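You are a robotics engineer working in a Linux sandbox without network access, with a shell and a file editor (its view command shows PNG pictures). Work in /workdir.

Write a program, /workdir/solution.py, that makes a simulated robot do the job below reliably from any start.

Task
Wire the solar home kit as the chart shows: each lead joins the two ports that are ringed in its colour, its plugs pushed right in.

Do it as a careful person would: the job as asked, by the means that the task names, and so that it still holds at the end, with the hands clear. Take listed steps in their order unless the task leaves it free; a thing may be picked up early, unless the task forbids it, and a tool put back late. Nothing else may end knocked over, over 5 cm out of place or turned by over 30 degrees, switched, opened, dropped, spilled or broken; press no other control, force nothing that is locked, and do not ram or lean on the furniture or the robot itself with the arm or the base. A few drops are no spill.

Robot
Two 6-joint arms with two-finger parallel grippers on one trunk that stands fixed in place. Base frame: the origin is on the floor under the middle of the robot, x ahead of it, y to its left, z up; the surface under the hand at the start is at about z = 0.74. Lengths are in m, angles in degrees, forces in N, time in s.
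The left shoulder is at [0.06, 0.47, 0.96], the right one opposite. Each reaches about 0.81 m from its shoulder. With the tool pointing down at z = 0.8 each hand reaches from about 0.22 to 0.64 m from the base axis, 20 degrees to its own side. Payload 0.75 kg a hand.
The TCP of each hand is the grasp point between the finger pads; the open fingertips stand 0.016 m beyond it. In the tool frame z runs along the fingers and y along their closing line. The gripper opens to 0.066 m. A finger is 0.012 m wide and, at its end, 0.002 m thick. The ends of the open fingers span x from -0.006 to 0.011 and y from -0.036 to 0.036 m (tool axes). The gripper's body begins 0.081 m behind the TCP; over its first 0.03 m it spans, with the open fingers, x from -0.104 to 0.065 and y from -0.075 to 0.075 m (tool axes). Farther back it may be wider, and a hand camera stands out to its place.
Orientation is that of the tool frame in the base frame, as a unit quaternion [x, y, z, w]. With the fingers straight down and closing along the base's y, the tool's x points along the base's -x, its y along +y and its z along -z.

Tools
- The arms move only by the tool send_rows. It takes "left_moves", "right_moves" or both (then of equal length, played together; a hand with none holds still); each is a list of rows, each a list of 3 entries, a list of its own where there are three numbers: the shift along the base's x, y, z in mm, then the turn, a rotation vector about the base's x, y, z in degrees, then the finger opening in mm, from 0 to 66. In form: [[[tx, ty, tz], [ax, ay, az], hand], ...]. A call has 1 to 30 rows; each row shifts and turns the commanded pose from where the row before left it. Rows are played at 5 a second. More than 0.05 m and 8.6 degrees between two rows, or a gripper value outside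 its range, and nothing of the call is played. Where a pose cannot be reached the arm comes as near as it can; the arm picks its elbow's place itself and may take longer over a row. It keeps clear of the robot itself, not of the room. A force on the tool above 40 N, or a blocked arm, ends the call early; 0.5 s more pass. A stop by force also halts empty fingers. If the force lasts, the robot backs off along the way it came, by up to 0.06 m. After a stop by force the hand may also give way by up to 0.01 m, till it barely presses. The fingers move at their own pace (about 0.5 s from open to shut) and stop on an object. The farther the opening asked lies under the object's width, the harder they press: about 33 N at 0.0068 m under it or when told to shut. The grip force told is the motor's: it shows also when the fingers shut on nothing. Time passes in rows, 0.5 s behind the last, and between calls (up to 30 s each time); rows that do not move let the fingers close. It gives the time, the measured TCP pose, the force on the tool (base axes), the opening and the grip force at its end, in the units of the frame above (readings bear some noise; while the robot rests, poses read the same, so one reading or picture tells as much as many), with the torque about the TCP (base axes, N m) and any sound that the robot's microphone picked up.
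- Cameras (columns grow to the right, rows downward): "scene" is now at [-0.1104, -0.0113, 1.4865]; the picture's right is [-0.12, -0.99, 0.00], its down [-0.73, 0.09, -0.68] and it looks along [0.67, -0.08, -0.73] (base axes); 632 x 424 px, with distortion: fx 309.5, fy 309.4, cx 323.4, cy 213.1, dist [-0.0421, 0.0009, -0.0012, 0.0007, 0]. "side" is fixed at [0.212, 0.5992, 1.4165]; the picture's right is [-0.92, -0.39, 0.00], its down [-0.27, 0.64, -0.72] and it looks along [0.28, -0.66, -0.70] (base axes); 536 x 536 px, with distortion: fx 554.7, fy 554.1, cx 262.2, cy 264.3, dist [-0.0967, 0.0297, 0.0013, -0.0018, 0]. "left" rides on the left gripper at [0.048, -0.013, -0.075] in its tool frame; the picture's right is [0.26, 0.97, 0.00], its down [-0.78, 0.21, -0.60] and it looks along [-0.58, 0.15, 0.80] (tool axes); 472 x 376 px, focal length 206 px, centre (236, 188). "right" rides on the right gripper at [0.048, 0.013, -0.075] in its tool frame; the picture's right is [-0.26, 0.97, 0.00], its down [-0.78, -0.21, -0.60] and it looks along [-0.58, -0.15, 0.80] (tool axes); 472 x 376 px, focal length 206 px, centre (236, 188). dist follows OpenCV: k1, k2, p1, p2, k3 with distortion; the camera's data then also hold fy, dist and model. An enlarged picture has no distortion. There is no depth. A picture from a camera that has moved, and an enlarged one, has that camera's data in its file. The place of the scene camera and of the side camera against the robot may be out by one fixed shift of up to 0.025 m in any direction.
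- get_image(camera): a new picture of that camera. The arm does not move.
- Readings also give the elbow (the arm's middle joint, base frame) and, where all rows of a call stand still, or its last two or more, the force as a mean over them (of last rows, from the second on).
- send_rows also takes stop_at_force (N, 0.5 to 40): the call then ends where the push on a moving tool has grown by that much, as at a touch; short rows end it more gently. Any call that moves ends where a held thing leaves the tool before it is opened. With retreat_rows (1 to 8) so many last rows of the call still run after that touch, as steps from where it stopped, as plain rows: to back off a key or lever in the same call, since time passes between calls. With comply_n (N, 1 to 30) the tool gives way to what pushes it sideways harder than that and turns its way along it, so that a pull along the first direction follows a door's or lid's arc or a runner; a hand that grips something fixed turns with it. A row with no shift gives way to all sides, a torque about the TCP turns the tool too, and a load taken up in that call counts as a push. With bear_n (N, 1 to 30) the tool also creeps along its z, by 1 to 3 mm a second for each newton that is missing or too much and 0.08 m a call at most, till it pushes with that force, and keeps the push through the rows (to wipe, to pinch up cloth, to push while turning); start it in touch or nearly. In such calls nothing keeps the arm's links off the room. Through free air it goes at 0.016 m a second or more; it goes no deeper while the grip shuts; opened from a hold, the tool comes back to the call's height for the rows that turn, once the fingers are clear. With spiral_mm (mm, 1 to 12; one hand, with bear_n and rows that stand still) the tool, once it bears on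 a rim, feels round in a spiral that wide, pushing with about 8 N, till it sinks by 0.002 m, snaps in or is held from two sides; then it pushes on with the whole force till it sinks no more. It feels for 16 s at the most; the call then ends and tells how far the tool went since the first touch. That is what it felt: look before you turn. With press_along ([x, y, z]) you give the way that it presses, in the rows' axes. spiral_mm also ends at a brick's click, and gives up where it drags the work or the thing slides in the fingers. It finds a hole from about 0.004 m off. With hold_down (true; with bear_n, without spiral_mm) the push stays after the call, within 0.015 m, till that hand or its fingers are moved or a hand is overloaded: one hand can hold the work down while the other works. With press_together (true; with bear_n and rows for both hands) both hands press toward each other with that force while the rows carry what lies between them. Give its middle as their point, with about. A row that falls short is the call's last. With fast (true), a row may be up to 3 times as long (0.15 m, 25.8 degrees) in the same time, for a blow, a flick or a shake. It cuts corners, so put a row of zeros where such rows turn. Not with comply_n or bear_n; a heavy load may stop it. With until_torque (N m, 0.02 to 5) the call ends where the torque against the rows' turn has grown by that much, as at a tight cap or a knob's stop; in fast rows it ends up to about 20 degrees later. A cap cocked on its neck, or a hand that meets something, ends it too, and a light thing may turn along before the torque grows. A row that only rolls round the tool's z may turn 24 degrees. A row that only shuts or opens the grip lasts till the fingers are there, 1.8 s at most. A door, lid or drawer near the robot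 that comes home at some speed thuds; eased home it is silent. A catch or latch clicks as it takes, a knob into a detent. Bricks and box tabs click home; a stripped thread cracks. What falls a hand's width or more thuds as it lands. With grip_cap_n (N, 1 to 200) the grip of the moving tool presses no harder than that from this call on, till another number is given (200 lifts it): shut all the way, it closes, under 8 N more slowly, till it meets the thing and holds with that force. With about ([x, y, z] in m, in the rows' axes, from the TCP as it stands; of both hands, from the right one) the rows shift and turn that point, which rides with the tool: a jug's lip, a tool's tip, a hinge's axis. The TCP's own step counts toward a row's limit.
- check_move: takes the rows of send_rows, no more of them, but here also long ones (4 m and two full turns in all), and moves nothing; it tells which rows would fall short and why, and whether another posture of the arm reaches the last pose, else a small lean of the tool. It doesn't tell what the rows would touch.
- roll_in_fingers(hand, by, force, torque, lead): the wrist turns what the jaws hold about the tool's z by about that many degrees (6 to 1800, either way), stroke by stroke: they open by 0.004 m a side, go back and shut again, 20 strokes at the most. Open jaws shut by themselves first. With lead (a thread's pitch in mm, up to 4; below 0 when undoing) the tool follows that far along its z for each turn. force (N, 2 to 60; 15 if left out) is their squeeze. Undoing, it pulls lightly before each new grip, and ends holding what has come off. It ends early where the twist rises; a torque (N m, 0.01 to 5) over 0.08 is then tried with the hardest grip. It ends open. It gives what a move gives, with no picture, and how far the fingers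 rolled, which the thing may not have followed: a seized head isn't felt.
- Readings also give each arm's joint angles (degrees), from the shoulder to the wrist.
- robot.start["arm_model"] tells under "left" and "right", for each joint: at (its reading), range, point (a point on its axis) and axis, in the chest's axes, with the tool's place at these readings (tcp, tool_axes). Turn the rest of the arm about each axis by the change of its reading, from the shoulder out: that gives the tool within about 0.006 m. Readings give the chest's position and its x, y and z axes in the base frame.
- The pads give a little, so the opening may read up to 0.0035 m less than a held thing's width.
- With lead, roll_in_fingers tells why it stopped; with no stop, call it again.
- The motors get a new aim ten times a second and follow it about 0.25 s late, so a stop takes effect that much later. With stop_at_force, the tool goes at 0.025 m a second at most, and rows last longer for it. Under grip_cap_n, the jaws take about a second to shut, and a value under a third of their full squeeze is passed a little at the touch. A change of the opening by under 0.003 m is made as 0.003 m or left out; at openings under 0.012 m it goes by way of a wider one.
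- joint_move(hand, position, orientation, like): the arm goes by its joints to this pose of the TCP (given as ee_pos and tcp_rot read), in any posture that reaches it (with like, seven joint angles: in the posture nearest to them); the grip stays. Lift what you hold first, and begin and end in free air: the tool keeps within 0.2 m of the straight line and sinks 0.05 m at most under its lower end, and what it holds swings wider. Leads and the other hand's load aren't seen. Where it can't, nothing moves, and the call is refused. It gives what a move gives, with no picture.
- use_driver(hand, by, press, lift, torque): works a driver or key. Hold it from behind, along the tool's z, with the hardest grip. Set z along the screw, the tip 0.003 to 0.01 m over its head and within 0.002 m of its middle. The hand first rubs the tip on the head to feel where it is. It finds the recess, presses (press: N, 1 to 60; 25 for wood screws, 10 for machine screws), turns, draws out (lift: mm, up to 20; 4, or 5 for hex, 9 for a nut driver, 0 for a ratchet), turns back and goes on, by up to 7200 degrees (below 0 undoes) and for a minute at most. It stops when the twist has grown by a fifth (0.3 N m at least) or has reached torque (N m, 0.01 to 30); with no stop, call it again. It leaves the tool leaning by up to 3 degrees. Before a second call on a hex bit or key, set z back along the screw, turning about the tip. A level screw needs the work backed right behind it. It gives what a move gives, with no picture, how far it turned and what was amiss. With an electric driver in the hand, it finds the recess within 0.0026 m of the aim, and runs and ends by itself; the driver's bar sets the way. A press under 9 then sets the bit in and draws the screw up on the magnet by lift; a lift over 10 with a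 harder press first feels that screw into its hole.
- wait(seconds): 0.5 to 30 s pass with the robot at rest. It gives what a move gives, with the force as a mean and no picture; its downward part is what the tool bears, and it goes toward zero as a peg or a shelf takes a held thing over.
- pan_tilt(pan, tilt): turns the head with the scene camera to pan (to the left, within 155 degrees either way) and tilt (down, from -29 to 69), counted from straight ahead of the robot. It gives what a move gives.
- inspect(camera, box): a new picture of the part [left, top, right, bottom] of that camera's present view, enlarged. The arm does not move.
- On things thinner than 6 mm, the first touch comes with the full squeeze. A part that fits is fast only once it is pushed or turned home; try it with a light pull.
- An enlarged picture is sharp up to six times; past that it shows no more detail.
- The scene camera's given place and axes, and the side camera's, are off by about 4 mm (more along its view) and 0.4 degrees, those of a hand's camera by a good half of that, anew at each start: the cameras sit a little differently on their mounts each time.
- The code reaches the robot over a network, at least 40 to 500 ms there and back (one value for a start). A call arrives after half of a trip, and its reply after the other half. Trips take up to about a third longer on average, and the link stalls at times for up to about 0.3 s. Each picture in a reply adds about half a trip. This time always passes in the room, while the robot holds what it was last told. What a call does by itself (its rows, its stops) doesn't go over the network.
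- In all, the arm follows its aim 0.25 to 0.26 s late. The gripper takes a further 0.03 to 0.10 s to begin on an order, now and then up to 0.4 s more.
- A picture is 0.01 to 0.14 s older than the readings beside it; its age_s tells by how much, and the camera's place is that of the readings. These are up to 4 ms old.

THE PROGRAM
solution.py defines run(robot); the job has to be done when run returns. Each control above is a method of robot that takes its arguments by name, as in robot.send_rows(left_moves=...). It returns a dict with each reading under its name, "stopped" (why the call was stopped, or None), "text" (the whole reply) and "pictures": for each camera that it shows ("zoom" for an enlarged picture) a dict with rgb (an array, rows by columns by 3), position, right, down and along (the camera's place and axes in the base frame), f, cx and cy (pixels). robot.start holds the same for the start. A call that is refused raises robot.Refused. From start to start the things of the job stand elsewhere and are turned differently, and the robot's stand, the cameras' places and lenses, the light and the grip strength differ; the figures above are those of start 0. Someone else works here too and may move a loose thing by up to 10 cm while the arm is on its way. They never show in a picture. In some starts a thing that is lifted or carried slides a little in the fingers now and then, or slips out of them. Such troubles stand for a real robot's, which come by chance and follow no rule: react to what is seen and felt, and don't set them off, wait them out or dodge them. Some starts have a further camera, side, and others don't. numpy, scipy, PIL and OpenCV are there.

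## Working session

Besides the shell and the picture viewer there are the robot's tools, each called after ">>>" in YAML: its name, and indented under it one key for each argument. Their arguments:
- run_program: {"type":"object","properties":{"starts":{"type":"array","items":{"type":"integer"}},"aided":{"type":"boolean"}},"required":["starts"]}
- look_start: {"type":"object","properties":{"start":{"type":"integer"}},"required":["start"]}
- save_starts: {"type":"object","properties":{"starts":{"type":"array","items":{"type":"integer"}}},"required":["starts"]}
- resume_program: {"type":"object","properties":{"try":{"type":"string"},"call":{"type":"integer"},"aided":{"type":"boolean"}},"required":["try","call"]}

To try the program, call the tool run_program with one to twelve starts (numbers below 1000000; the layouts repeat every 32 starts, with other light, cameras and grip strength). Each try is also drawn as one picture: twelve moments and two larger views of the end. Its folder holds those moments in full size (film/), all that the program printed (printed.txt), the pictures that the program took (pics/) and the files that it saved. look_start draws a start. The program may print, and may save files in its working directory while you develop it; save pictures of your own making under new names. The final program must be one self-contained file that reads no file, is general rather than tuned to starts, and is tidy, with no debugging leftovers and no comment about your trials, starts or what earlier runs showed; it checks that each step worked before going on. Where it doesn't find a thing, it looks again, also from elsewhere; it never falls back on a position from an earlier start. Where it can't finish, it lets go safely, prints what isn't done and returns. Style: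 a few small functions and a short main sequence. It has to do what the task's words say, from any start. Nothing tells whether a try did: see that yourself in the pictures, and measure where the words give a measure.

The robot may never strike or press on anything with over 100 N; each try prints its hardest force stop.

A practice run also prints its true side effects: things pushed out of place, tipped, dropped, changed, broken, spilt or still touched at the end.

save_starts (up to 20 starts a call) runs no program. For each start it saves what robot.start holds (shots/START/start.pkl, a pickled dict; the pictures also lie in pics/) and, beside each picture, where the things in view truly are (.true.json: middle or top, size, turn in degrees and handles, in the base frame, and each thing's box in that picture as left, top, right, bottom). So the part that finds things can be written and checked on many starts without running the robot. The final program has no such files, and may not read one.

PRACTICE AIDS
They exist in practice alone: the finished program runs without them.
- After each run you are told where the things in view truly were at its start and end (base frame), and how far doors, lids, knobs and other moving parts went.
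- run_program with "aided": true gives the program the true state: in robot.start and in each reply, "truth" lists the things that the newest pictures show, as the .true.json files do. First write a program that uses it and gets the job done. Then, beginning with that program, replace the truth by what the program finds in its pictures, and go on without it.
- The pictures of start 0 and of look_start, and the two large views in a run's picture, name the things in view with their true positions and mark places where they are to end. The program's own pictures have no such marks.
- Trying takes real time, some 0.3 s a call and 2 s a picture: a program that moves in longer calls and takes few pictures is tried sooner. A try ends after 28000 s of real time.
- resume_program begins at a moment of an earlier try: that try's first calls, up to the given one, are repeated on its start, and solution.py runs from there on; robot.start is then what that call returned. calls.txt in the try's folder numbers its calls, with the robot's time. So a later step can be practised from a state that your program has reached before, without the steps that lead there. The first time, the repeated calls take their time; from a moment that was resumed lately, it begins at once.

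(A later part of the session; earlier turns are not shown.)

View /workdir/v/a.png

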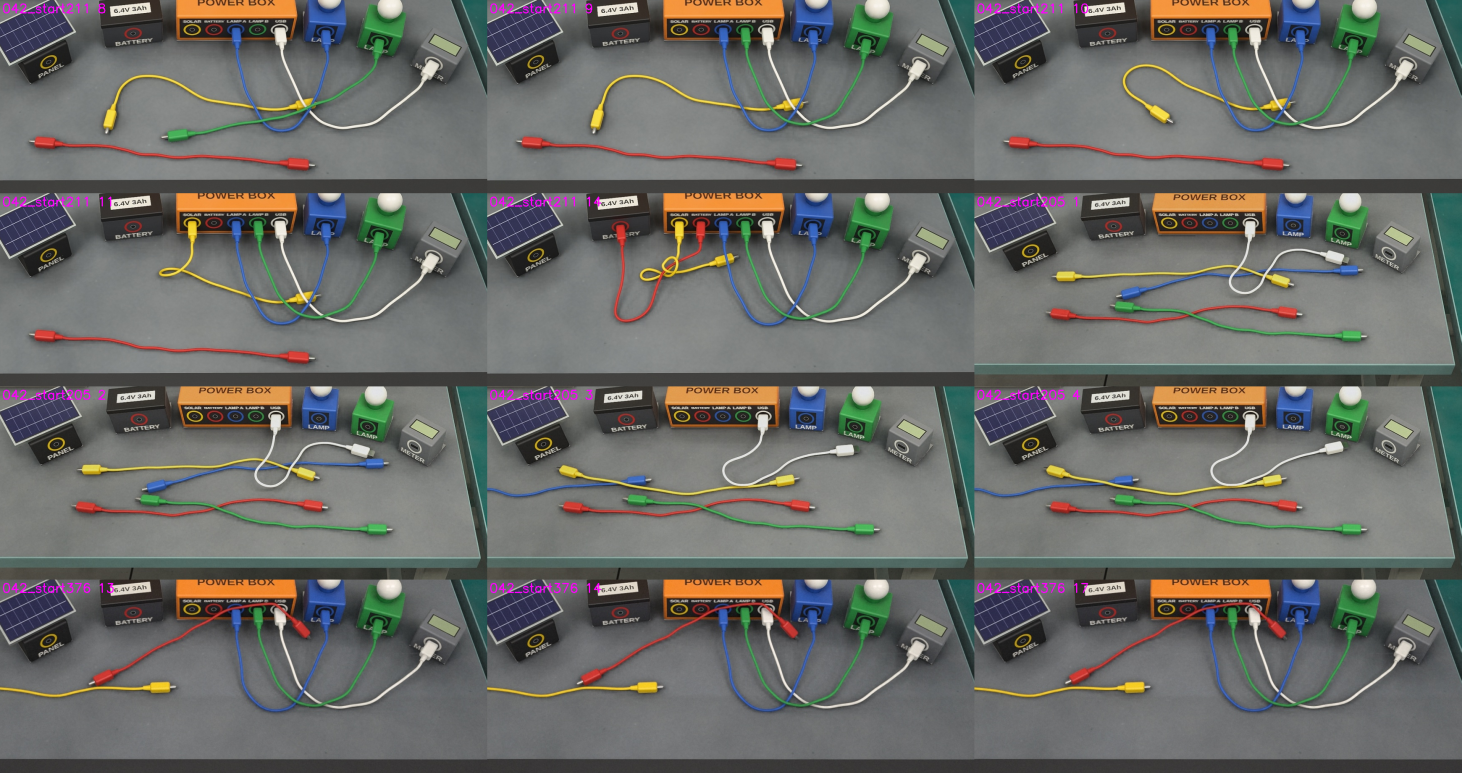

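```bash
cd /workdir && ls && wc -l v7/*.py && cat final.sh build.sh
```

```text
__pycache__
arm.py
arm_v1.py
build.sh
cal1.py
cal2.py
cc
core.py
core_v1.py
core_v2.py
crop.py
dbg.py
dev.py
devlib.py
dims.py
exp.py
expbase.py
fallback_v2.py
final.sh
heldset.py
id2.pkl
jb.py
job.py
job_norun.py
job_v1.py
kin.py
layouts.pkl
lint.py
mont.py
mosaics.pkl
pics
runs
sc.py
sc2.py
shots
solution.py
st.py
start0
summ.py
t0.py
t1.py
t10.py
t11.py
t12.py
t13.py
t14.py
t15.py
t16.py
t17.py
t18.py
t19.py
t2.py
t20.py
t21.py
t22.py
t23.py
t24.py
t25.py
t26.py
t27.py
t28.py
t29.py
t3.py
t30.py
t31.py
t32.py
t33.py
t34.py
t35.py
t36.py
t37.py
t38.py
t39.py
t4.py
t40.py
t41.py
t42.py
t43.py
t44.py
t45.py
t46.py
t5.py
t6.py
t7.py
t8.py
t9.py
v
v1_dev.py
v2
v3
v4
v5
v6
v7
v8
vis.py
  262 v7/arm.py
  349 v7/core.py
  634 v7/job.py
 1245 total
#!/bin/bash
cd /workdir
python3 - <<'P'
import re
parts=[]
for f in ('core.py','arm.py','job.py'):
    lines=[l for l in open(f).read().split('\n') if not re.match(r'\s*(log\(|note\(|self\.last =|from (core|arm|job) import)',l)]
    parts.append('\n'.join(lines).strip('\n'))
open('solution.py','w').write('\n\n\n'.join(parts)+'\n')
P
python3 -m py_compile solution.py && wc -l solution.py && grep -n "log(\|note(\|fmt(" solution.py
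#!/bin/bash
cd /workdir
( cat core.py; echo; echo "import sys; sys.path.insert(0,'/workdir')"; echo "from dev import *"; for f in "$@"; do grep -v '^from \(core\|arm\|job\) import' $f; echo; done ) > solution.py
python3 -m py_compile solution.py
```

```bash
cd /workdir && mkdir -p v8 && cp core.py arm.py job.py v8/ && cp v7/*.py . && cat job.py
```

```text
from core import *
from arm import *


# ---------------------------------------------------------------- the scene

# Blocks behind each device's port, in mm: front, back, half width, height.
BLOCKS = {"box": [(0, 60, 89, 61), (95, 300, 900, 400)],
          "yellow": [(0, 65, 54, 66), (25, 65, 54, 90)],
          "red": [(0, 50, 47, 64)],
          "blue": [(0, 50, 27, 58), (6, 42, 17, 97)],
          "green": [(0, 50, 27, 58), (6, 42, 17, 97)],
          "white": [(0, 50, 29, 58)]}
PLUG_BLOCKS = [(-28, 0, 7, 37), (-55, -28, 2, 33)]
DECK_X, DECK_Z = 0.16, 0.9
# In the power box's frame: the bounds of the free table top, and places well within them.
TABLE_FRONT, TABLE_SIDES = -0.245, (-0.36, 0.52)
PLACES = np.array(list(product(range(-195, -100, 15), range(-300, 470, 15), [(LYING_Z - PORT_Z) / MM]))) * MM
ELBOW_ROOM = np.array(list(product(range(-24, 26), range(-14, 15), [0]))) * MM


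def photograph(robot):
    """A sharp picture of the whole table top from the head."""
    lens = robot.get_image(camera="scene")["pictures"]["scene"]
    middle = apply(inv(camera_pose(lens)), np.array([0.4, 0, TABLE]))
    step = np.array(lens["rgb"].shape[1::-1]) / 1450 * middle[2]
    tiles = [enlarge(robot, "scene", lens, middle + np.r_[step * [i, j] * 0.96, 0], step[1] / 2)
             for i in (-1, 0, 1) for j in (-0.5, 0.5)]
    picture = stitch(tiles)
    return View(picture, camera_pose(picture))


def find_ports(view, colour):
    rings = find_rings(view, colour)
    if len(rings) < 2:
        raise Trouble(f"a {colour} port is not seen")
    return rings


class Kit:
    """The kit as the head camera sees it. A port goes by (colour, 1 for left or -1 for right); its x points inward."""

    def __init__(self, robot, pan):
        self.robot, self.hands, self.history, self.failures = robot, [], [], []
        robot.pan_tilt(pan=pan, tilt=52)
        view = photograph(robot)
        middle = min(product(find_ports(view, "blue"), find_ports(view, "red")), key=lambda pair: distance(*pair))[0]
        box, seen = view.fit(ring_outline(BOX_PLACES), middle, (30, 30, 30, 0.4, 0.4, 10), (3, 3, 2, 1.5, 1, 0.7, 0.5))
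        if seen < 0.5:
            raise Trouble("the power box is not seen")
        view.pose = self.camera = raised(view.pose, PORT_Z - box[2, 3])
        self.box = frame(np.r_[box[:2, 3], PORT_Z], heading(box))
        self.ports, self.devices = {}, {"box": self.box}
        for colour in COLOURS:
            inner = self.box @ frame((0, BOX_PLACES[colour], 0))
            outer = self.devices[colour] = max(find_ports(view, colour), key=lambda ring: distance(ring, inner))
            self.ports[colour, 1], self.ports[colour, -1] = sorted((inner, outer), key=lambda port: -port[1, 3])
        self.inserted, self.loose, self.cords, self.others = {}, {}, {}, {}
        self.home_depth = dict.fromkeys(self.ports, np.inf)
        self.seated, self.pinned, self.clearance = set(), set(COLOURS), None
        log("box", self.box[:3, 3] * 1e3)

    def survey(self):
        """Looks how plugs and cords lie. A plug is seated if it has snapped in and is as deep as it has been since."""
        view = photograph(self.robot)
        view.pose = self.camera
        found = {key: find_inserted(view, key[0], port) for key, port in self.ports.items()}
        self.inserted = {key: plug for key, plug in found.items() if plug is not None}
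        depths = {key: BODY / 2 - distance(plug, self.ports[key]) for key, plug in self.inserted.items()}
        self.home_depth.update({key: max(depth, self.home_depth[key]) for key, depth in depths.items()})
        self.seated = {key for key, depth in depths.items() if depth > self.home_depth[key] - 1.1 * MM}
        self.trace_cords(view)
        self.loose = {colour: [] for colour in COLOURS}
        log("in", *["%s%d:%.1f" % (k[0][0], k[1], (inv(self.ports[k]) @ p)[0, 3] * 1e3 + 14) for k, p in self.inserted.items()])
        self.spot_plugs(view)
        note(view, "scene")

    def trace_cords(self, view):
        """Maps the cords. A loose lead that touches a plugged one is pinned, unless it has just been laid there."""
        cords = self.cords = {colour: find_cord(view, colour, self.in_front) for colour in COLOURS}
        self.others = {colour: sum(cords.values()) > cords[colour] for colour in COLOURS}
        plugged = np.any([cords[colour] & bool(self.anchors(colour)) for colour in COLOURS], 0)
        self.clearance = cv2.distanceTransform(np.uint8(~plugged), cv2.DIST_L2, 3) * MM
        laid = set(self.history[-1:]) - self.pinned
        self.pinned = {colour for colour in set(COLOURS) - laid
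                       if not self.anchors(colour) and np.sum(self.clearance[cords[colour]] < 6 * MM) > 8}
        log("pinned", *self.pinned)

    def spot_plugs(self, view):
        """Adds the likeliest loose plugs in the view, up to two plugs of a colour."""
        for colour, plugs in self.loose.items():
            known = [plug for key, plug in self.inserted.items() if key[0] == colour]
            found = find_plugs(view, colour, self.in_front) if len(known + plugs) < 2 else ()
            for _, plug in sorted(found, key=lambda pair: 0.3 * len(self.failed_at(pair[1])) - pair[0]):
                rays = [unit(other[:3, 3] - view.pose[:3, 3]) for other in known + plugs]
                if len(rays) < 2 and all(norm(np.cross(plug[:3, 3] - view.pose[:3, 3], ray)) > 0.015 for ray in rays):
                    plugs.append(plug)
        log("loose", *["%s:%d,%d,%d,c%.1f" % (c[0], p[0, 3] * 1e3, p[1, 3] * 1e3, heading(p), self.clutter(c, p)) for c, l in self.loose.items() for p in l])

    def failed_at(self, plug):
        """The jobs that have failed on a plug that lay like this one."""
        return [job for job in self.failures if distance(job.plug @ NOSE, plug @ NOSE) < 0.015]

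    def in_front(self, points):
        """Which points lie on the table, in front of the devices."""
        before = np.all([apply(inv(device), points)[..., 0] < -3 * MM for device in self.devices.values()], 0)
        x, y, _ = np.moveaxis(apply(inv(self.box), points), -1, 0)
        return (before | (x < -0.1)) & (x > TABLE_FRONT) & (TABLE_SIDES[0] < y) & (y < TABLE_SIDES[1])

    def room(self, points):
        """How far each point is from the devices, the seated plugs, the chart and the robot's deck."""
        distances = [norm(np.maximum(points[..., ::2] - [DECK_X, DECK_Z], 0), axis=-1)]
        things = [(self.devices[name], blocks) for name, blocks in BLOCKS.items()]
        for pose, blocks in things + [(self.ports[key], PLUG_BLOCKS) for key in self.seated]:
            x, y, _ = np.moveaxis(apply(inv(pose), points), -1, 0)
            for front, back, half, height in np.multiply(blocks, MM):
                beyond = np.array([np.maximum(front - x, x - back), abs(y) - half, points[..., 2] - TABLE - height])
                distances.append(norm(np.maximum(beyond, 0), axis=0) + np.minimum(beyond.max(0), 0))
        return np.min(distances, 0)

    def clutter(self, colour, plug):
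        """How much other leads are in the way at that plug; a cord across it counts about 4."""
        return 50 * read_plan(self.others[colour], apply(plug, ELBOW_ROOM)).mean()

    def anchors(self, colour):
        return [port for key, port in self.ports.items() if key[0] == colour and key in self.inserted]

    def undone(self, colours=COLOURS):
        return [key for key in self.ports if key[0] in colours and key not in self.seated]


def look_about(kit, hand):
    """Looks with the hand's camera for the plugs that the head camera has missed."""
    for y in (0.3, 0.08):
        spot = np.array([kit.box[0, 3] - 0.13, y * hand.outward, TABLE])
        hand.move(frame(spot + [-0.12, 0, 0.18]) @ pointing(0), 0.04)
        kit.spot_plugs(hand.look(spot, 0.14))


# ---------------------------------------------------------------- planning

# A job takes a plug to its port or, for a stage, to a spot on the table. Without a port it pulls the lead free.
# The fingers are tilted along the plug and lean across it. For a tug they take the cord, so far behind the plug.
Job = namedtuple("Job", "cost colour plug hand tilt lean key staged end_lean spot behind",
                 defaults=(None, True, 0, None, 0))
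# A plug is first drawn back: out of its port, or from under a cord that lies across its pin.
DRAWN = frame((-0.022, 0, 0.002))
# A straight lead, in the frame of one of its plugs.
TRAIL = np.linspace(0, -0.36, 25)[:, None] * [1, 0, 0]


def hand_points(opening):
    """Points on the fingers, the rail, the camera and the housing, in the fingertips' frame."""
    rows = [(5 + 0.33 * up, opening / 2 + min(2 + 0.47 * up, 25), up) for up in (0, 10, 20, 30, 45, 60, 80)]
    fingers = [(x * i, y * j, -up) for x, y, up in rows for i in (-1, 1) for j in (-1, 0, 1)]
    rail = product((-25, 25), np.linspace(-75, 75, 7), (-97, -127))
    camera = product((40, 65), (-25, 25), (-80, -105))
    housing = product((-104, -60, 30), (-25, 25), (-115, -165))
    return np.array([*fingers, *rail, *camera, *housing]) * MM


def grasp(tilt, lean=0):
    """The fingertips' pose in the frame of a plug."""
    return frame((2 * MM, 0, -1.5 * MM), roll=lean) @ pointing(tilt)


def ajar(colour):
    """The opening that leaves a little room on either side of a plug, in mm."""
    return WIDTH[colour] / MM + 9


def strain(kit, hand, colour, poses):
    """How near these poses bring the arm to its limits and the hand to other things; infinite if too near."""
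    room = kit.room(np.array([apply(pose, hand_points(ajar(colour))) for pose in poses])).min()
    if room < 2 * MM:
        return np.inf
    joints = [BENT]
    for pose in poses:
        joints.append(hand.solve(pose, joints[-1]))
        if joints[-1] is None:
            return np.inf
    slack = np.minimum(joints[1:] - LOWEST, HIGHEST - joints[1:]).min()
    return max(0, 10 - slack) / 3 + max(0, 10 - room / MM) / 4


def best_lean(most, cost):
    best = (np.inf, 0)
    for lean in sorted(range(-most, most + 1, 8), key=abs):
        if abs(lean) / 8 < best[0]:
            best = min(best, (abs(lean) / 8 + cost(lean), lean))
    return best


def ways_to_take(kit, colour, plug):
    def at_plug(lean):
        hold, drawn = level(plug) @ grasp(tilt, lean), level(plug) @ DRAWN @ grasp(tilt, lean)
        return strain(kit, hand, colour, [hold, hold @ frame((0, 0, -0.05)), drawn, raised(drawn, 0.05)])

    for tilt, hand in product((20, 30, 40, 10, 0, -15, -30), kit.hands):
        cost, lean = best_lean(24, at_plug)
        cost += abs(tilt - 24) / 10 + kit.clutter(colour, plug)
        cost += sum(2 + 2 * (job.tilt == tilt) for job in kit.failed_at(plug))
        if cost < np.inf:
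            yield Job(cost, colour, plug, hand, tilt, lean)


def twists(job, goal):
    """Whether the wrist goes the long way round to bring the plug there, which would twist the cord."""
    ends = [job.hand.solve(level(job.plug) @ grasp(job.tilt, job.lean)), job.hand.solve(goal @ grasp(job.tilt))]
    turns = [joints[0] - joints[3] * np.cos(np.radians(joints[4])) - joints[5] for joints in ends if joints is not None]
    return np.ptp(turns) > 190


def to_port(kit, job, key):
    """The job, ending at that port."""
    def at_port(lean):
        hold = port @ frame((-BODY / 2, 0, 0), roll=lean) @ grasp(job.tilt)
        poses = [hold, hold @ frame((0, 0, -0.04)), frame(port[:3, :3] @ [-0.05, 0, 0.03]) @ hold]
        return strain(kit, job.hand, job.colour, poses)

    port = kit.ports[key]
    cost, lean = best_lean(0 if job.colour == "white" else 24, at_port) if job.tilt > 0 else (np.inf, 0)
    cost += 10 * twists(job, port @ frame(roll=lean)) + max(0, 20 - job.tilt) / 10
    return job._replace(cost=job.cost + cost, key=key, staged=False, end_lean=lean)


def other_end(kit, job):
    """Where the cord of that plug leads to."""
    ends = [apply(port, np.array([-0.05, 0, 0])) for port in kit.anchors(job.colour)]
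    ends += [plug[:3, 3] for plug in kit.loose[job.colour] if plug is not job.plug]
    return (ends + [apply(job.plug, TRAIL[-1])])[0]


def beginning(kit, job, key):
    """What it costs to begin a lead with that plug and port. Each plug belongs on its own side; the cord should trail."""
    if kit.anchors(job.colour):
        return 0
    astray = (job.plug[1, 3] - other_end(kit, job)[1]) * key[1] < -0.05
    backward = max(0, -apply(inv(job.plug), kit.ports[key][:3, 3])[0])
    return 30 * backward + 20 * astray + 20 * (job.colour in kit.pinned)


def jobs_for(kit, colour):
    """All ways to get on with that lead."""
    takes = [take for plug in kit.loose[colour] for take in ways_to_take(kit, colour, plug)]
    if colour in kit.pinned:
        for take in takes:
            rightward = take.plug[1, 3] < other_end(kit, take)[1]
            yield take._replace(cost=take.cost + 20 * rightward + 8 * (take.hand.side == "right"))
    if kit.anchors(colour) and any(kit.failed_at(plug) and kit.clutter(colour, plug) > 6 for plug in kit.loose[colour]):
        yield from tugs_for(kit, colour)
    for key in kit.undone([colour]):
        if key in kit.inserted:
            yield from (to_port(kit, take, key) for take in ways_to_take(kit, colour, kit.inserted[key]))
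            continue
        for take in takes:
            cost = take.cost + beginning(kit, take, key)
            yield to_port(kit, take._replace(cost=cost), key)
            yield take._replace(cost=cost + 7, key=key)


def pointing_away(start, place):
    """The level pose at that place that points away from start."""
    return frame(place, np.degrees(np.arctan2(*(place - start)[1::-1])))


def tugs_for(kit, colour):
    """Ways to take a lead by its cord, to draw into the open a plug that is not found or cannot be taken."""
    cord, anchors = CELLS[kit.cords[colour]] + [0, 0, LYING_Z], kit.anchors(colour)
    wanted, start = (kit.loose[colour] + [kit.box])[0], (anchors + kit.loose[colour] + [kit.box])[0]
    for point, key in product(cord[::50], kit.undone([colour])[:1]):
        piece = cord[norm(cord - point, axis=1) < 0.015]
        middle = piece.mean(0)
        _, spreads, (along, _, _) = np.linalg.svd(piece - middle, full_matrices=False)
        if spreads[1] < spreads[0] / 4 and all(norm(middle - port[:3, 3]) > 0.12 for port in anchors):
            pose = pointing_away(middle - along * (along @ (middle - start[:3, 3])), middle)
            behind = max(0.03, distance(pose, wanted))
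            for take in ways_to_take(kit, colour, pose):
                yield take._replace(cost=take.cost + abs(take.lean) + 50 * behind, key=key, behind=min(behind, 0.12))


def pulling_spots(kit, job):
    """Spots to pull the plug to so that its lead comes out from under the plugged cords, with their costs."""
    end = other_end(kit, job)
    for place in apply(kit.box, PLACES):
        spot, gain = pointing_away(end, place), norm(place - end) - norm(job.plug[:3, 3] - end)
        if gain > 0.04 and kit.room(apply(spot, TRAIL)).min() > 0.015:
< truncated lines 288-310 >
...pot):
        hold = spot @ frame((-job.behind, 0, 0), roll=job.end_lean) @ grasp(job.tilt)
        return strain(kit, job.hand, job.colour, [hold, raised(hold, 0.05)]) < 3 and not twists(job, spot)

    if not job.staged:
        return job
    spots = sorted((parking_spots if job.key else pulling_spots)(kit, job), key=lambda pair: pair[0])
    for spot in islice(filter(handy, (spot for _, spot in spots)), 40):
        if not job.key or leads_on(kit, job.key, spot):
            log("  spot", (inv(kit.box) @ spot)[:2, 3] * 1e3, round(heading(spot)))
            return job._replace(spot=spot)
    return None


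def first_feasible(kit, jobs):
    return next(filter(None, (with_spot(kit, job) for job in jobs)), None)


def choose(kit, offers):
    """The next job: a lead that is begun comes first, then those for the right side, nearest to the devices first."""
    def rank(colour):
        begun = kit.anchors(colour) or kit.history[-1:] == [colour]
        depth = np.mean([kit.box[0, 3] - plug[0, 3] for plug in kit.loose[colour]] or 1)
        setbacks = kit.history.count(colour) // 7 + [job.colour for job in kit.failures].count(colour) // 3
        return (0 if begun else depth + 0.2 * (kit.devices[colour][1, 3] > kit.box[1, 3])) + 0.2 * setbacks

    colours = sorted((colour for colour in COLOURS if kit.history.count(colour) < 12), key=rank)
    jobs = (job for colour in colours for job in sorted(offers(kit, colour), key=lambda job: job.cost))
    return first_feasible(kit, (job for job in jobs if job.cost < 40))


# ---------------------------------------------------------------- handling

TOUCH = 6


class Load:
    """A plug in the fingers."""

    def __init__(self, hand, colour, held):
        self.hand, self.colour, self.held = hand, colour, held

    @property
    def on_side(self):
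        return self.hand.read("opening") < WIDTH[self.colour] - 1.65 * MM

    @property
    def fits(self):
        """Whether the plug is held fit to be plugged in: not by its edges, nor a USB plug on its side."""
        return self.hand.read("opening") < WIDTH[self.colour] - 0.2 * MM and not (self.on_side and self.colour == "white")

    @property
    def pose(self):
        return self.hand.pose @ self.held

    def move(self, goal, stride):
        self.hand.move(goal @ inv(self.held), stride)

    def sight(self):
        """Looks how the plug sits in the fingers. Gives the view."""
        guess, outline = self.pose, plug_outline(self.colour, self.on_side)
        view = self.hand.look(apply(guess, np.array([0.012, 0, 0])), 0.036)
        pitched = [guess @ frame(pitch=pitch) for pitch in range(-18, 19, 3)]
        found = view.search(outline, pitched, grid(7 * MM, 0.7 * MM)[:, [0, 2, 1]] @ guess[:3, :3].T, 0.7 * MM)[0]
        sigma = (3, 0.5, 1.5, 4 if self.colour == "white" else 0.5, 5, 1)
        kept, slid = [view.fit(outline, start, sigma, (1.5, 1, 0.7, 0.5, 0.5), guess) for start in (guess, found)]
        found, seen = slid if slid[1] > kept[1] + 0.03 else kept
        note(view, "held", seen=seen, at=unscrew(inv(guess) @ found))
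        if seen < 0.4:
            raise Trouble(f"the {self.colour} plug is not seen in the fingers")
        self.held = inv(self.hand.pose) @ found
        return view


def sight_plug(hand, colour, guess, reach):
    """The pose of a plug that is not held, as the hand's camera sees it. Its cord may keep it rolled or tipped."""
    def best_fit(yaw):
        fits = [view.fit(outline, start @ frame((0, 0, 0), yaw, pitch, roll), (10, 10, 5, 10, 10, 10))
                for pitch, roll in product((0, 20, -20), (0, 90, 45, -45))]
        return max(fits, key=lambda fit: fit[1] - 0.1 * abs(fit[0][2, 0]))

    view, outline = hand.look(guess[:3, 3], reach + 0.03), plug_outline(colour)
    start = view.search(outline, [level(guess) @ frame(yaw=yaw) for yaw in range(-16, 17, 4)], grid(reach, 1.2 * MM))[0]
    (_, reversed_seen), (found, seen) = best_fit(180), best_fit(0)
    note(view, "plug", rev=reversed_seen, seen=seen, at=unscrew(inv(level(guess)) @ found), z=found[2, 3] * 1e3)
    if seen < max(0.48, reversed_seen - 0.02):
        raise Trouble(f"the {colour} plug does not lie as it seemed to")
    ray, sunk = found[:3, 3] - view.pose[:3, 3], max(0, LYING_Z - MM - found[2, 3])
    return frame(ray * sunk / ray[2]) @ found


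def sight_port(view, colour, guess, reach):
    outline = ring_outline({colour: 0})
    found = view.search(outline, [guess], view.across(guess, reach, 0.7 * MM), MM)[0]
    found, seen = view.fit(outline, found, (3, 3, 3, 0.01, 0.2, 0.2), (1.5, 1, 0.7, 0.5), guess)
    note(view, "port", seen=seen, at=unscrew(inv(guess) @ found))
    return found if seen > 0.2 else guess


def close_in(job):
    """Brings the open fingers over the plug by sight. Gives the plug's pose."""
    hand, plug, hold = job.hand, job.plug, grasp(job.tilt, job.lean)
    hand.opening = ajar(job.colour) + 11
    hover = level(plug) @ hold @ frame((0, 0, -0.05))
    for height in (0.07, 0.035):
        if hand.reaches(raised(hover, height)):
            hand.move(raised(hover, height), 0.04)
            break
    for back, reach in ((0.05, 0.015), (0.027, 0.004), (0.015, 0.004)):
        hand.move(level(plug) @ hold @ frame((0, 0, -back)))
        plug = sight_plug(hand, job.colour, plug, reach)
        hand.opening = ajar(job.colour)
    return plug


def lower(hand, hold):
    """Takes the open fingers down to their hold, and eases off if they come to stand on something."""
    lag = hand.lag
    hand.move(hold, 0.006)
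    log("  down", fmt(unscrew(inv(hold) @ hand.pose)), hand.read("contact_force"))
    if hand.read("contact_force")[2] < TOUCH and distance(hand.pose, hold) > 1.5 * MM:
        hand.nudge(hand.pose[:3, 3], gap(hand.pose, hold)[:3])
        log("  down", fmt(unscrew(inv(hold) @ hand.pose)), hand.read("contact_force"))
    if hand.read("contact_force")[2] > TOUCH:
        hand.relax(lag)
    if distance(hand.pose, hold) > 6 * MM:
        raise Trouble("something keeps the fingers off the plug")


def pick(job, clutter):
    """Takes the plug and lifts it. The fingers shut gently first; if they feel a cord too, they try higher up."""
    hand, plug, lean = job.hand, close_in(job), abs(job.lean)
    for rise in (0, 1.5, 3)[int(clutter > 1.5):]:
        hand.grip(ajar(job.colour) - (5 - lean / 12) * (clutter > 6))
        lower(hand, raised(level(plug) @ grasp(job.tilt, job.lean), (rise + lean / 12) * MM))
        alone = hand.grip(0, 5) < WIDTH[job.colour] + (0.8 + lean / 12) * MM
        log("  felt", hand.read("opening"), hand.read("grasp_force"), hand.read("contact_force"), round(clutter, 1))
        if alone:
            break
    if not (alone and hand.grip(0) > HEIGHT - 2 * MM):
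        log("  shut", hand.read("opening"), hand.read("grasp_force"))
        hand.grip(ajar(job.colour))
        raise Trouble(f"the fingers have not closed on the {job.colour} plug alone")
    log("  shut", hand.read("opening"), hand.read("grasp_force"))
    x, _, z = (inv(hand.pose) @ plug)[:3, 3]
    load = Load(hand, job.colour, frame((x, 0, z)) @ inv(pointing(job.tilt)))
    load.move(load.pose @ DRAWN, 0.006)
    load.move(raised(load.pose, 0.05), 0.02)
    load.sight()
    return load


def line_up(load, port, lean, gaps):
    """Brings the pin in front of the hole by sight. Gives the port's pose."""
    for away in gaps:
        goal, nose = port @ frame((-away * MM, 0, 0), roll=lean), load.pose @ NOSE
        if away > 12 or norm(gap(nose, goal)[3:]) > np.radians(3):
            load.move(goal @ inv(NOSE), 0.01)
        else:
            load.hand.nudge(nose[:3, 3], gap(nose, goal)[:3])
        port = sight_port(load.sight(), load.colour, port, 0.006 if away > 10 else 0.002)
        miss = unscrew(inv(port @ frame(roll=lean)) @ load.pose @ NOSE)
        log("  gap", away, fmt(miss))
        if away < 3 and norm(miss[1:3]) < 0.8 * MM and norm(miss[3:]) < np.radians(3):
            break
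    if norm(miss[1:3]) > 2.5 * MM:
        raise Trouble(f"the {load.colour} plug does not line up with its port")
    return port


def push(load, port):
    """Pushes along the port's axis, harder and harder, while the hand is kept on it. True when the plug snaps in."""
    hand, nose, lag = load.hand, load.held @ NOSE, load.hand.lag
    pin = (hand.pose @ nose)[:3, 3]
    hand.nudge(pin, apply(port, np.array([2.5 * MM, 0, 0])) - pin)
    log("  push", 0, fmt(unscrew(inv(port) @ hand.pose @ nose)), hand.read("contact_force"), False)
    lead, snapped = hand.aim - hand.joints, False
    for force in range(3, 33, 3):
        depth, *aside = (inv(port) @ hand.pose @ nose)[:3, 3]
        here, ahead = [hand.solve(port @ frame((depth + step, 0, 0)) @ inv(nose), hand.joints) for step in (0, MM / 2)]
        stuck, astray = force > 12 and depth < (force - 9) / 4 * MM, force > 3 and norm(aside) > 3 * MM
        if ahead is None or here is None or stuck or astray or depth > PIN + 4 * MM:
            break
        lead += 0.6 * (here - hand.joints)
        going = hand.press(ahead + lead, (hand.pose @ nose)[:3, 3], port[:3, 0] * force)
        snapped = "snap" in hand.reply["text"]
        log("  push", force, fmt(unscrew(inv(port) @ hand.pose @ nose)), hand.read("contact_force"), snapped)
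        if snapped or not going:
            break
    hand.relax(lag)
    return snapped or "snap" in hand.reply["text"]


def plug_in(load, port, lean):
    """True when the plug has snapped in. One that has jammed in the port is left there, to be taken afresh."""
    load.move(port @ frame((-0.064, 0, 0.03), roll=lean), 0.02)
    load.sight()
    for first in ((24, 14), (13,), (13,), (13,)):
        port = line_up(load, port, lean, first + (8, 4.5, 2.5, 2, 2, 2))
        if push(load, port @ frame(roll=lean)):
            return True
        load.sight()
        log("NB unsnapped", fmt(unscrew(inv(port) @ load.pose @ NOSE)))
        if (inv(port) @ load.pose @ NOSE)[0, 3] > 6 * MM:
            return False
    raise Trouble(f"the {load.colour} plug does not go in")


def carry(kit, job):
    """Does the job; but a plug that is not held fit for its port is only laid down, so that it falls flat."""
    load = pick(job, kit.clutter(job.colour, job.plug))
    if job.key and not load.fits:
        log("NB not flat", job.hand.read("opening"))
        leans = (40, -40) if load.on_side else (0,)
        job = first_feasible(kit, [job._replace(staged=True, end_lean=lean) for lean in leans])
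        if job is None:
            raise Trouble(f"there is no room to lay the {load.colour} plug flat")
    if job.staged:
        for height in (0.05, 3 * MM):
            load.move(raised(job.spot, height) @ frame(roll=job.end_lean), 0.015)
    else:
        kit.home_depth[job.key] = np.inf
        if plug_in(load, kit.ports[job.key], job.end_lean):
            kit.home_depth[job.key] = -MM


def tug(job):
    """Takes a lead by its cord, so lightly that a snagged cord slips, and draws it to the job's spot."""
    hand, hold = job.hand, grasp(job.tilt, job.lean)
    hand.opening = ajar(job.colour)
    for height in (0.1, 0.02):
        hand.move(raised(job.plug, height) @ hold)
    lower(hand, raised(job.plug, -3.5 * MM) @ hold)
    if not MM < hand.grip(0, 7) < 8 * MM:
        raise Trouble(f"the fingers have not closed on the {job.colour} cord alone")
    log("  cord", hand.read("opening"), hand.pose[2, 3])
    goal = job.spot @ frame((-job.behind, 0, 4 * MM))
    for pose in (raised(job.plug, 0.03), raised(goal, 0.03), goal):
        hand.move(pose @ hold, 0.015)


def put_down(kit, hand):
    """Takes what is still held away from the devices and down to the table."""
    if hand.opening == 0 and hand.read("opening") > 8 * MM and hand.pose[2, 3] > TABLE + 0.015:
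        pose, nearest = hand.pose, min(kit.ports.values(), key=lambda port: distance(port, hand.pose))
        if distance(nearest, pose) < 0.07:
            pose = frame(-0.05 * nearest[:3, 0]) @ pose
            hand.move(pose, 0.005)
        hand.move(raised(pose, TABLE + 8 * MM - pose[2, 3]), 0.01)


def let_go(hand, opening):
    """Opens the fingers and draws them back along their own line."""
    if hand.pose[2, 3] < TABLE + 0.12:
        hand.grip(opening)
        for _ in range(2):
            hand.move(hand.pose @ frame((0, 0, -0.02)), 0.01)


def leave(hand):
    """Rises clear of the kit and parks."""
    for back in (0.02, 0.05, 0.1):
        clear = frame((-back, 0, TABLE + 0.14 - hand.pose[2, 3])) @ hand.pose
        if hand.pose[2, 3] < TABLE + 0.12 and hand.reaches(clear):
            hand.move(clear)
    hand.move(frame((0.22, 0.52 * hand.outward, 1.0)) @ pointing(0), 0.04)


def attempt(robot, step, *arguments):
    """Gives what the step gives, or True, and None if it meets with trouble."""
    try:
        return step(*arguments) or True
    except (Trouble, robot.Refused) as trouble:
        log("TROUBLE", step.__name__, trouble)
        print(trouble)
        return None


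def withdraw(hand):
    return any(attempt(hand.robot, leave, hand) for _ in range(4))


def get_ready(kit, hand):
    calibrated = any(attempt(kit.robot, calibrate, hand, kit.box) for _ in range(2))
    return withdraw(hand) and calibrated


def next_job(kit):
    """From a fresh look. If that gives no job the hands' cameras look too, and at last a cord is tugged."""
    kit.survey()
    job = choose(kit, jobs_for)
    if job or not kit.undone():
        return job
    for hand in kit.hands:
        attempt(kit.robot, look_about, kit, hand)
        withdraw(hand)
    return choose(kit, jobs_for) or choose(kit, tugs_for)


def perform(kit, job):
    """Does one job and lets go. True if the hand gets clear of the kit."""
    log("JOB", job.colour, job.hand.side, job.tilt, job.lean, "tug" if job.behind else "pull" if job.key is None else "%s %d %d" % ("spot" if job.staged else "port", (inv(kit.box) @ kit.ports[job.key])[1, 3] * 1e3, job.end_lean), "c%.1f" % job.cost)
    kit.history.append(job.colour)
    if not (attempt(kit.robot, tug, job) if job.behind else attempt(kit.robot, carry, kit, job)):
        kit.failures.append(job)
        attempt(kit.robot, put_down, kit, job.hand)
    attempt(kit.robot, let_go, job.hand, ajar(job.colour))
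    return withdraw(job.hand)


def run(robot):
    hands = [Hand(robot, side) for side in ("left", "right")]
    for hand in hands:
        withdraw(hand)
    kit = next(filter(None, (attempt(robot, Kit, robot, pan) for pan in (0, 12, -12, 0))), None)
    if kit is None:
        print("Not done: the ports were not found, so no lead is plugged in.")
        return
    kit.hands = [hand for hand in hands if get_ready(kit, hand)]
    while (job := next_job(kit)) and len(kit.failures) <= 20:
        if not perform(kit, job):
            print(f"Not done: the {job.hand.side} hand does not get clear of the kit.")
            break
    for colour, side in kit.undone():
        print(f"Not done: the {'left' if side > 0 else 'right'} {colour} port has no plug right in.")
```

```bash
cd /workdir && sed -n 283,315p job.py
```

```text
    """Spots to pull the plug to so that its lead comes out from under the plugged cords, with their costs."""
    end = other_end(kit, job)
    for place in apply(kit.box, PLACES):
        spot, gain = pointing_away(end, place), norm(place - end) - norm(job.plug[:3, 3] - end)
        if gain > 0.04 and kit.room(apply(spot, TRAIL)).min() > 0.015:
            nearness = np.maximum(0, 0.05 - read_plan(kit.clearance, apply(spot, TRAIL))).sum()
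            clutter = kit.clutter(job.colour, spot) + kit.clutter(job.colour, spot @ frame(TRAIL[-2]))
            yield 120 * nearness + clutter / 2 + 20 * norm(place - job.plug[:3, 3]), spot


def parking_spots(kit, job):
    """Spots to lay the plug down between the arms, clear of other leads, its cord trailing, with their costs."""
    end, reach = other_end(kit, job), 0.25 if kit.anchors(job.colour) else 0.6
    for place, swerve in product(apply(kit.box, PLACES), (0, -45, 45)):
        way = norm(place - apply(job.plug, np.array([job.behind, 0, 0])))
        if 0.1 < norm(place - end) < reach and way > 0.04:
            spot = pointing_away(end, place) @ frame(yaw=swerve)
            yield kit.clutter(job.colour, spot) + 10 * abs(place[1]) + 3 * way + abs(swerve) / 45, spot


def leads_on(kit, key, spot):
    """Whether a hand can take a plug from that spot to that port."""
    return any(to_port(kit, take, key).cost < 5 + kit.clutter(key[0], spot) for take in ways_to_take(kit, key[0], spot))


def with_spot(kit, job):
    """The job with the best spot that its hand can serve, if it needs one, or None."""
    def handy(spot):
        hold = spot @ frame((-job.behind, 0, 0), roll=job.end_lean) @ grasp(job.tilt)
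        return strain(kit, job.hand, job.colour, [hold, raised(hold, 0.05)]) < 3 and not twists(job, spot)

    if not job.staged:
        return job
```

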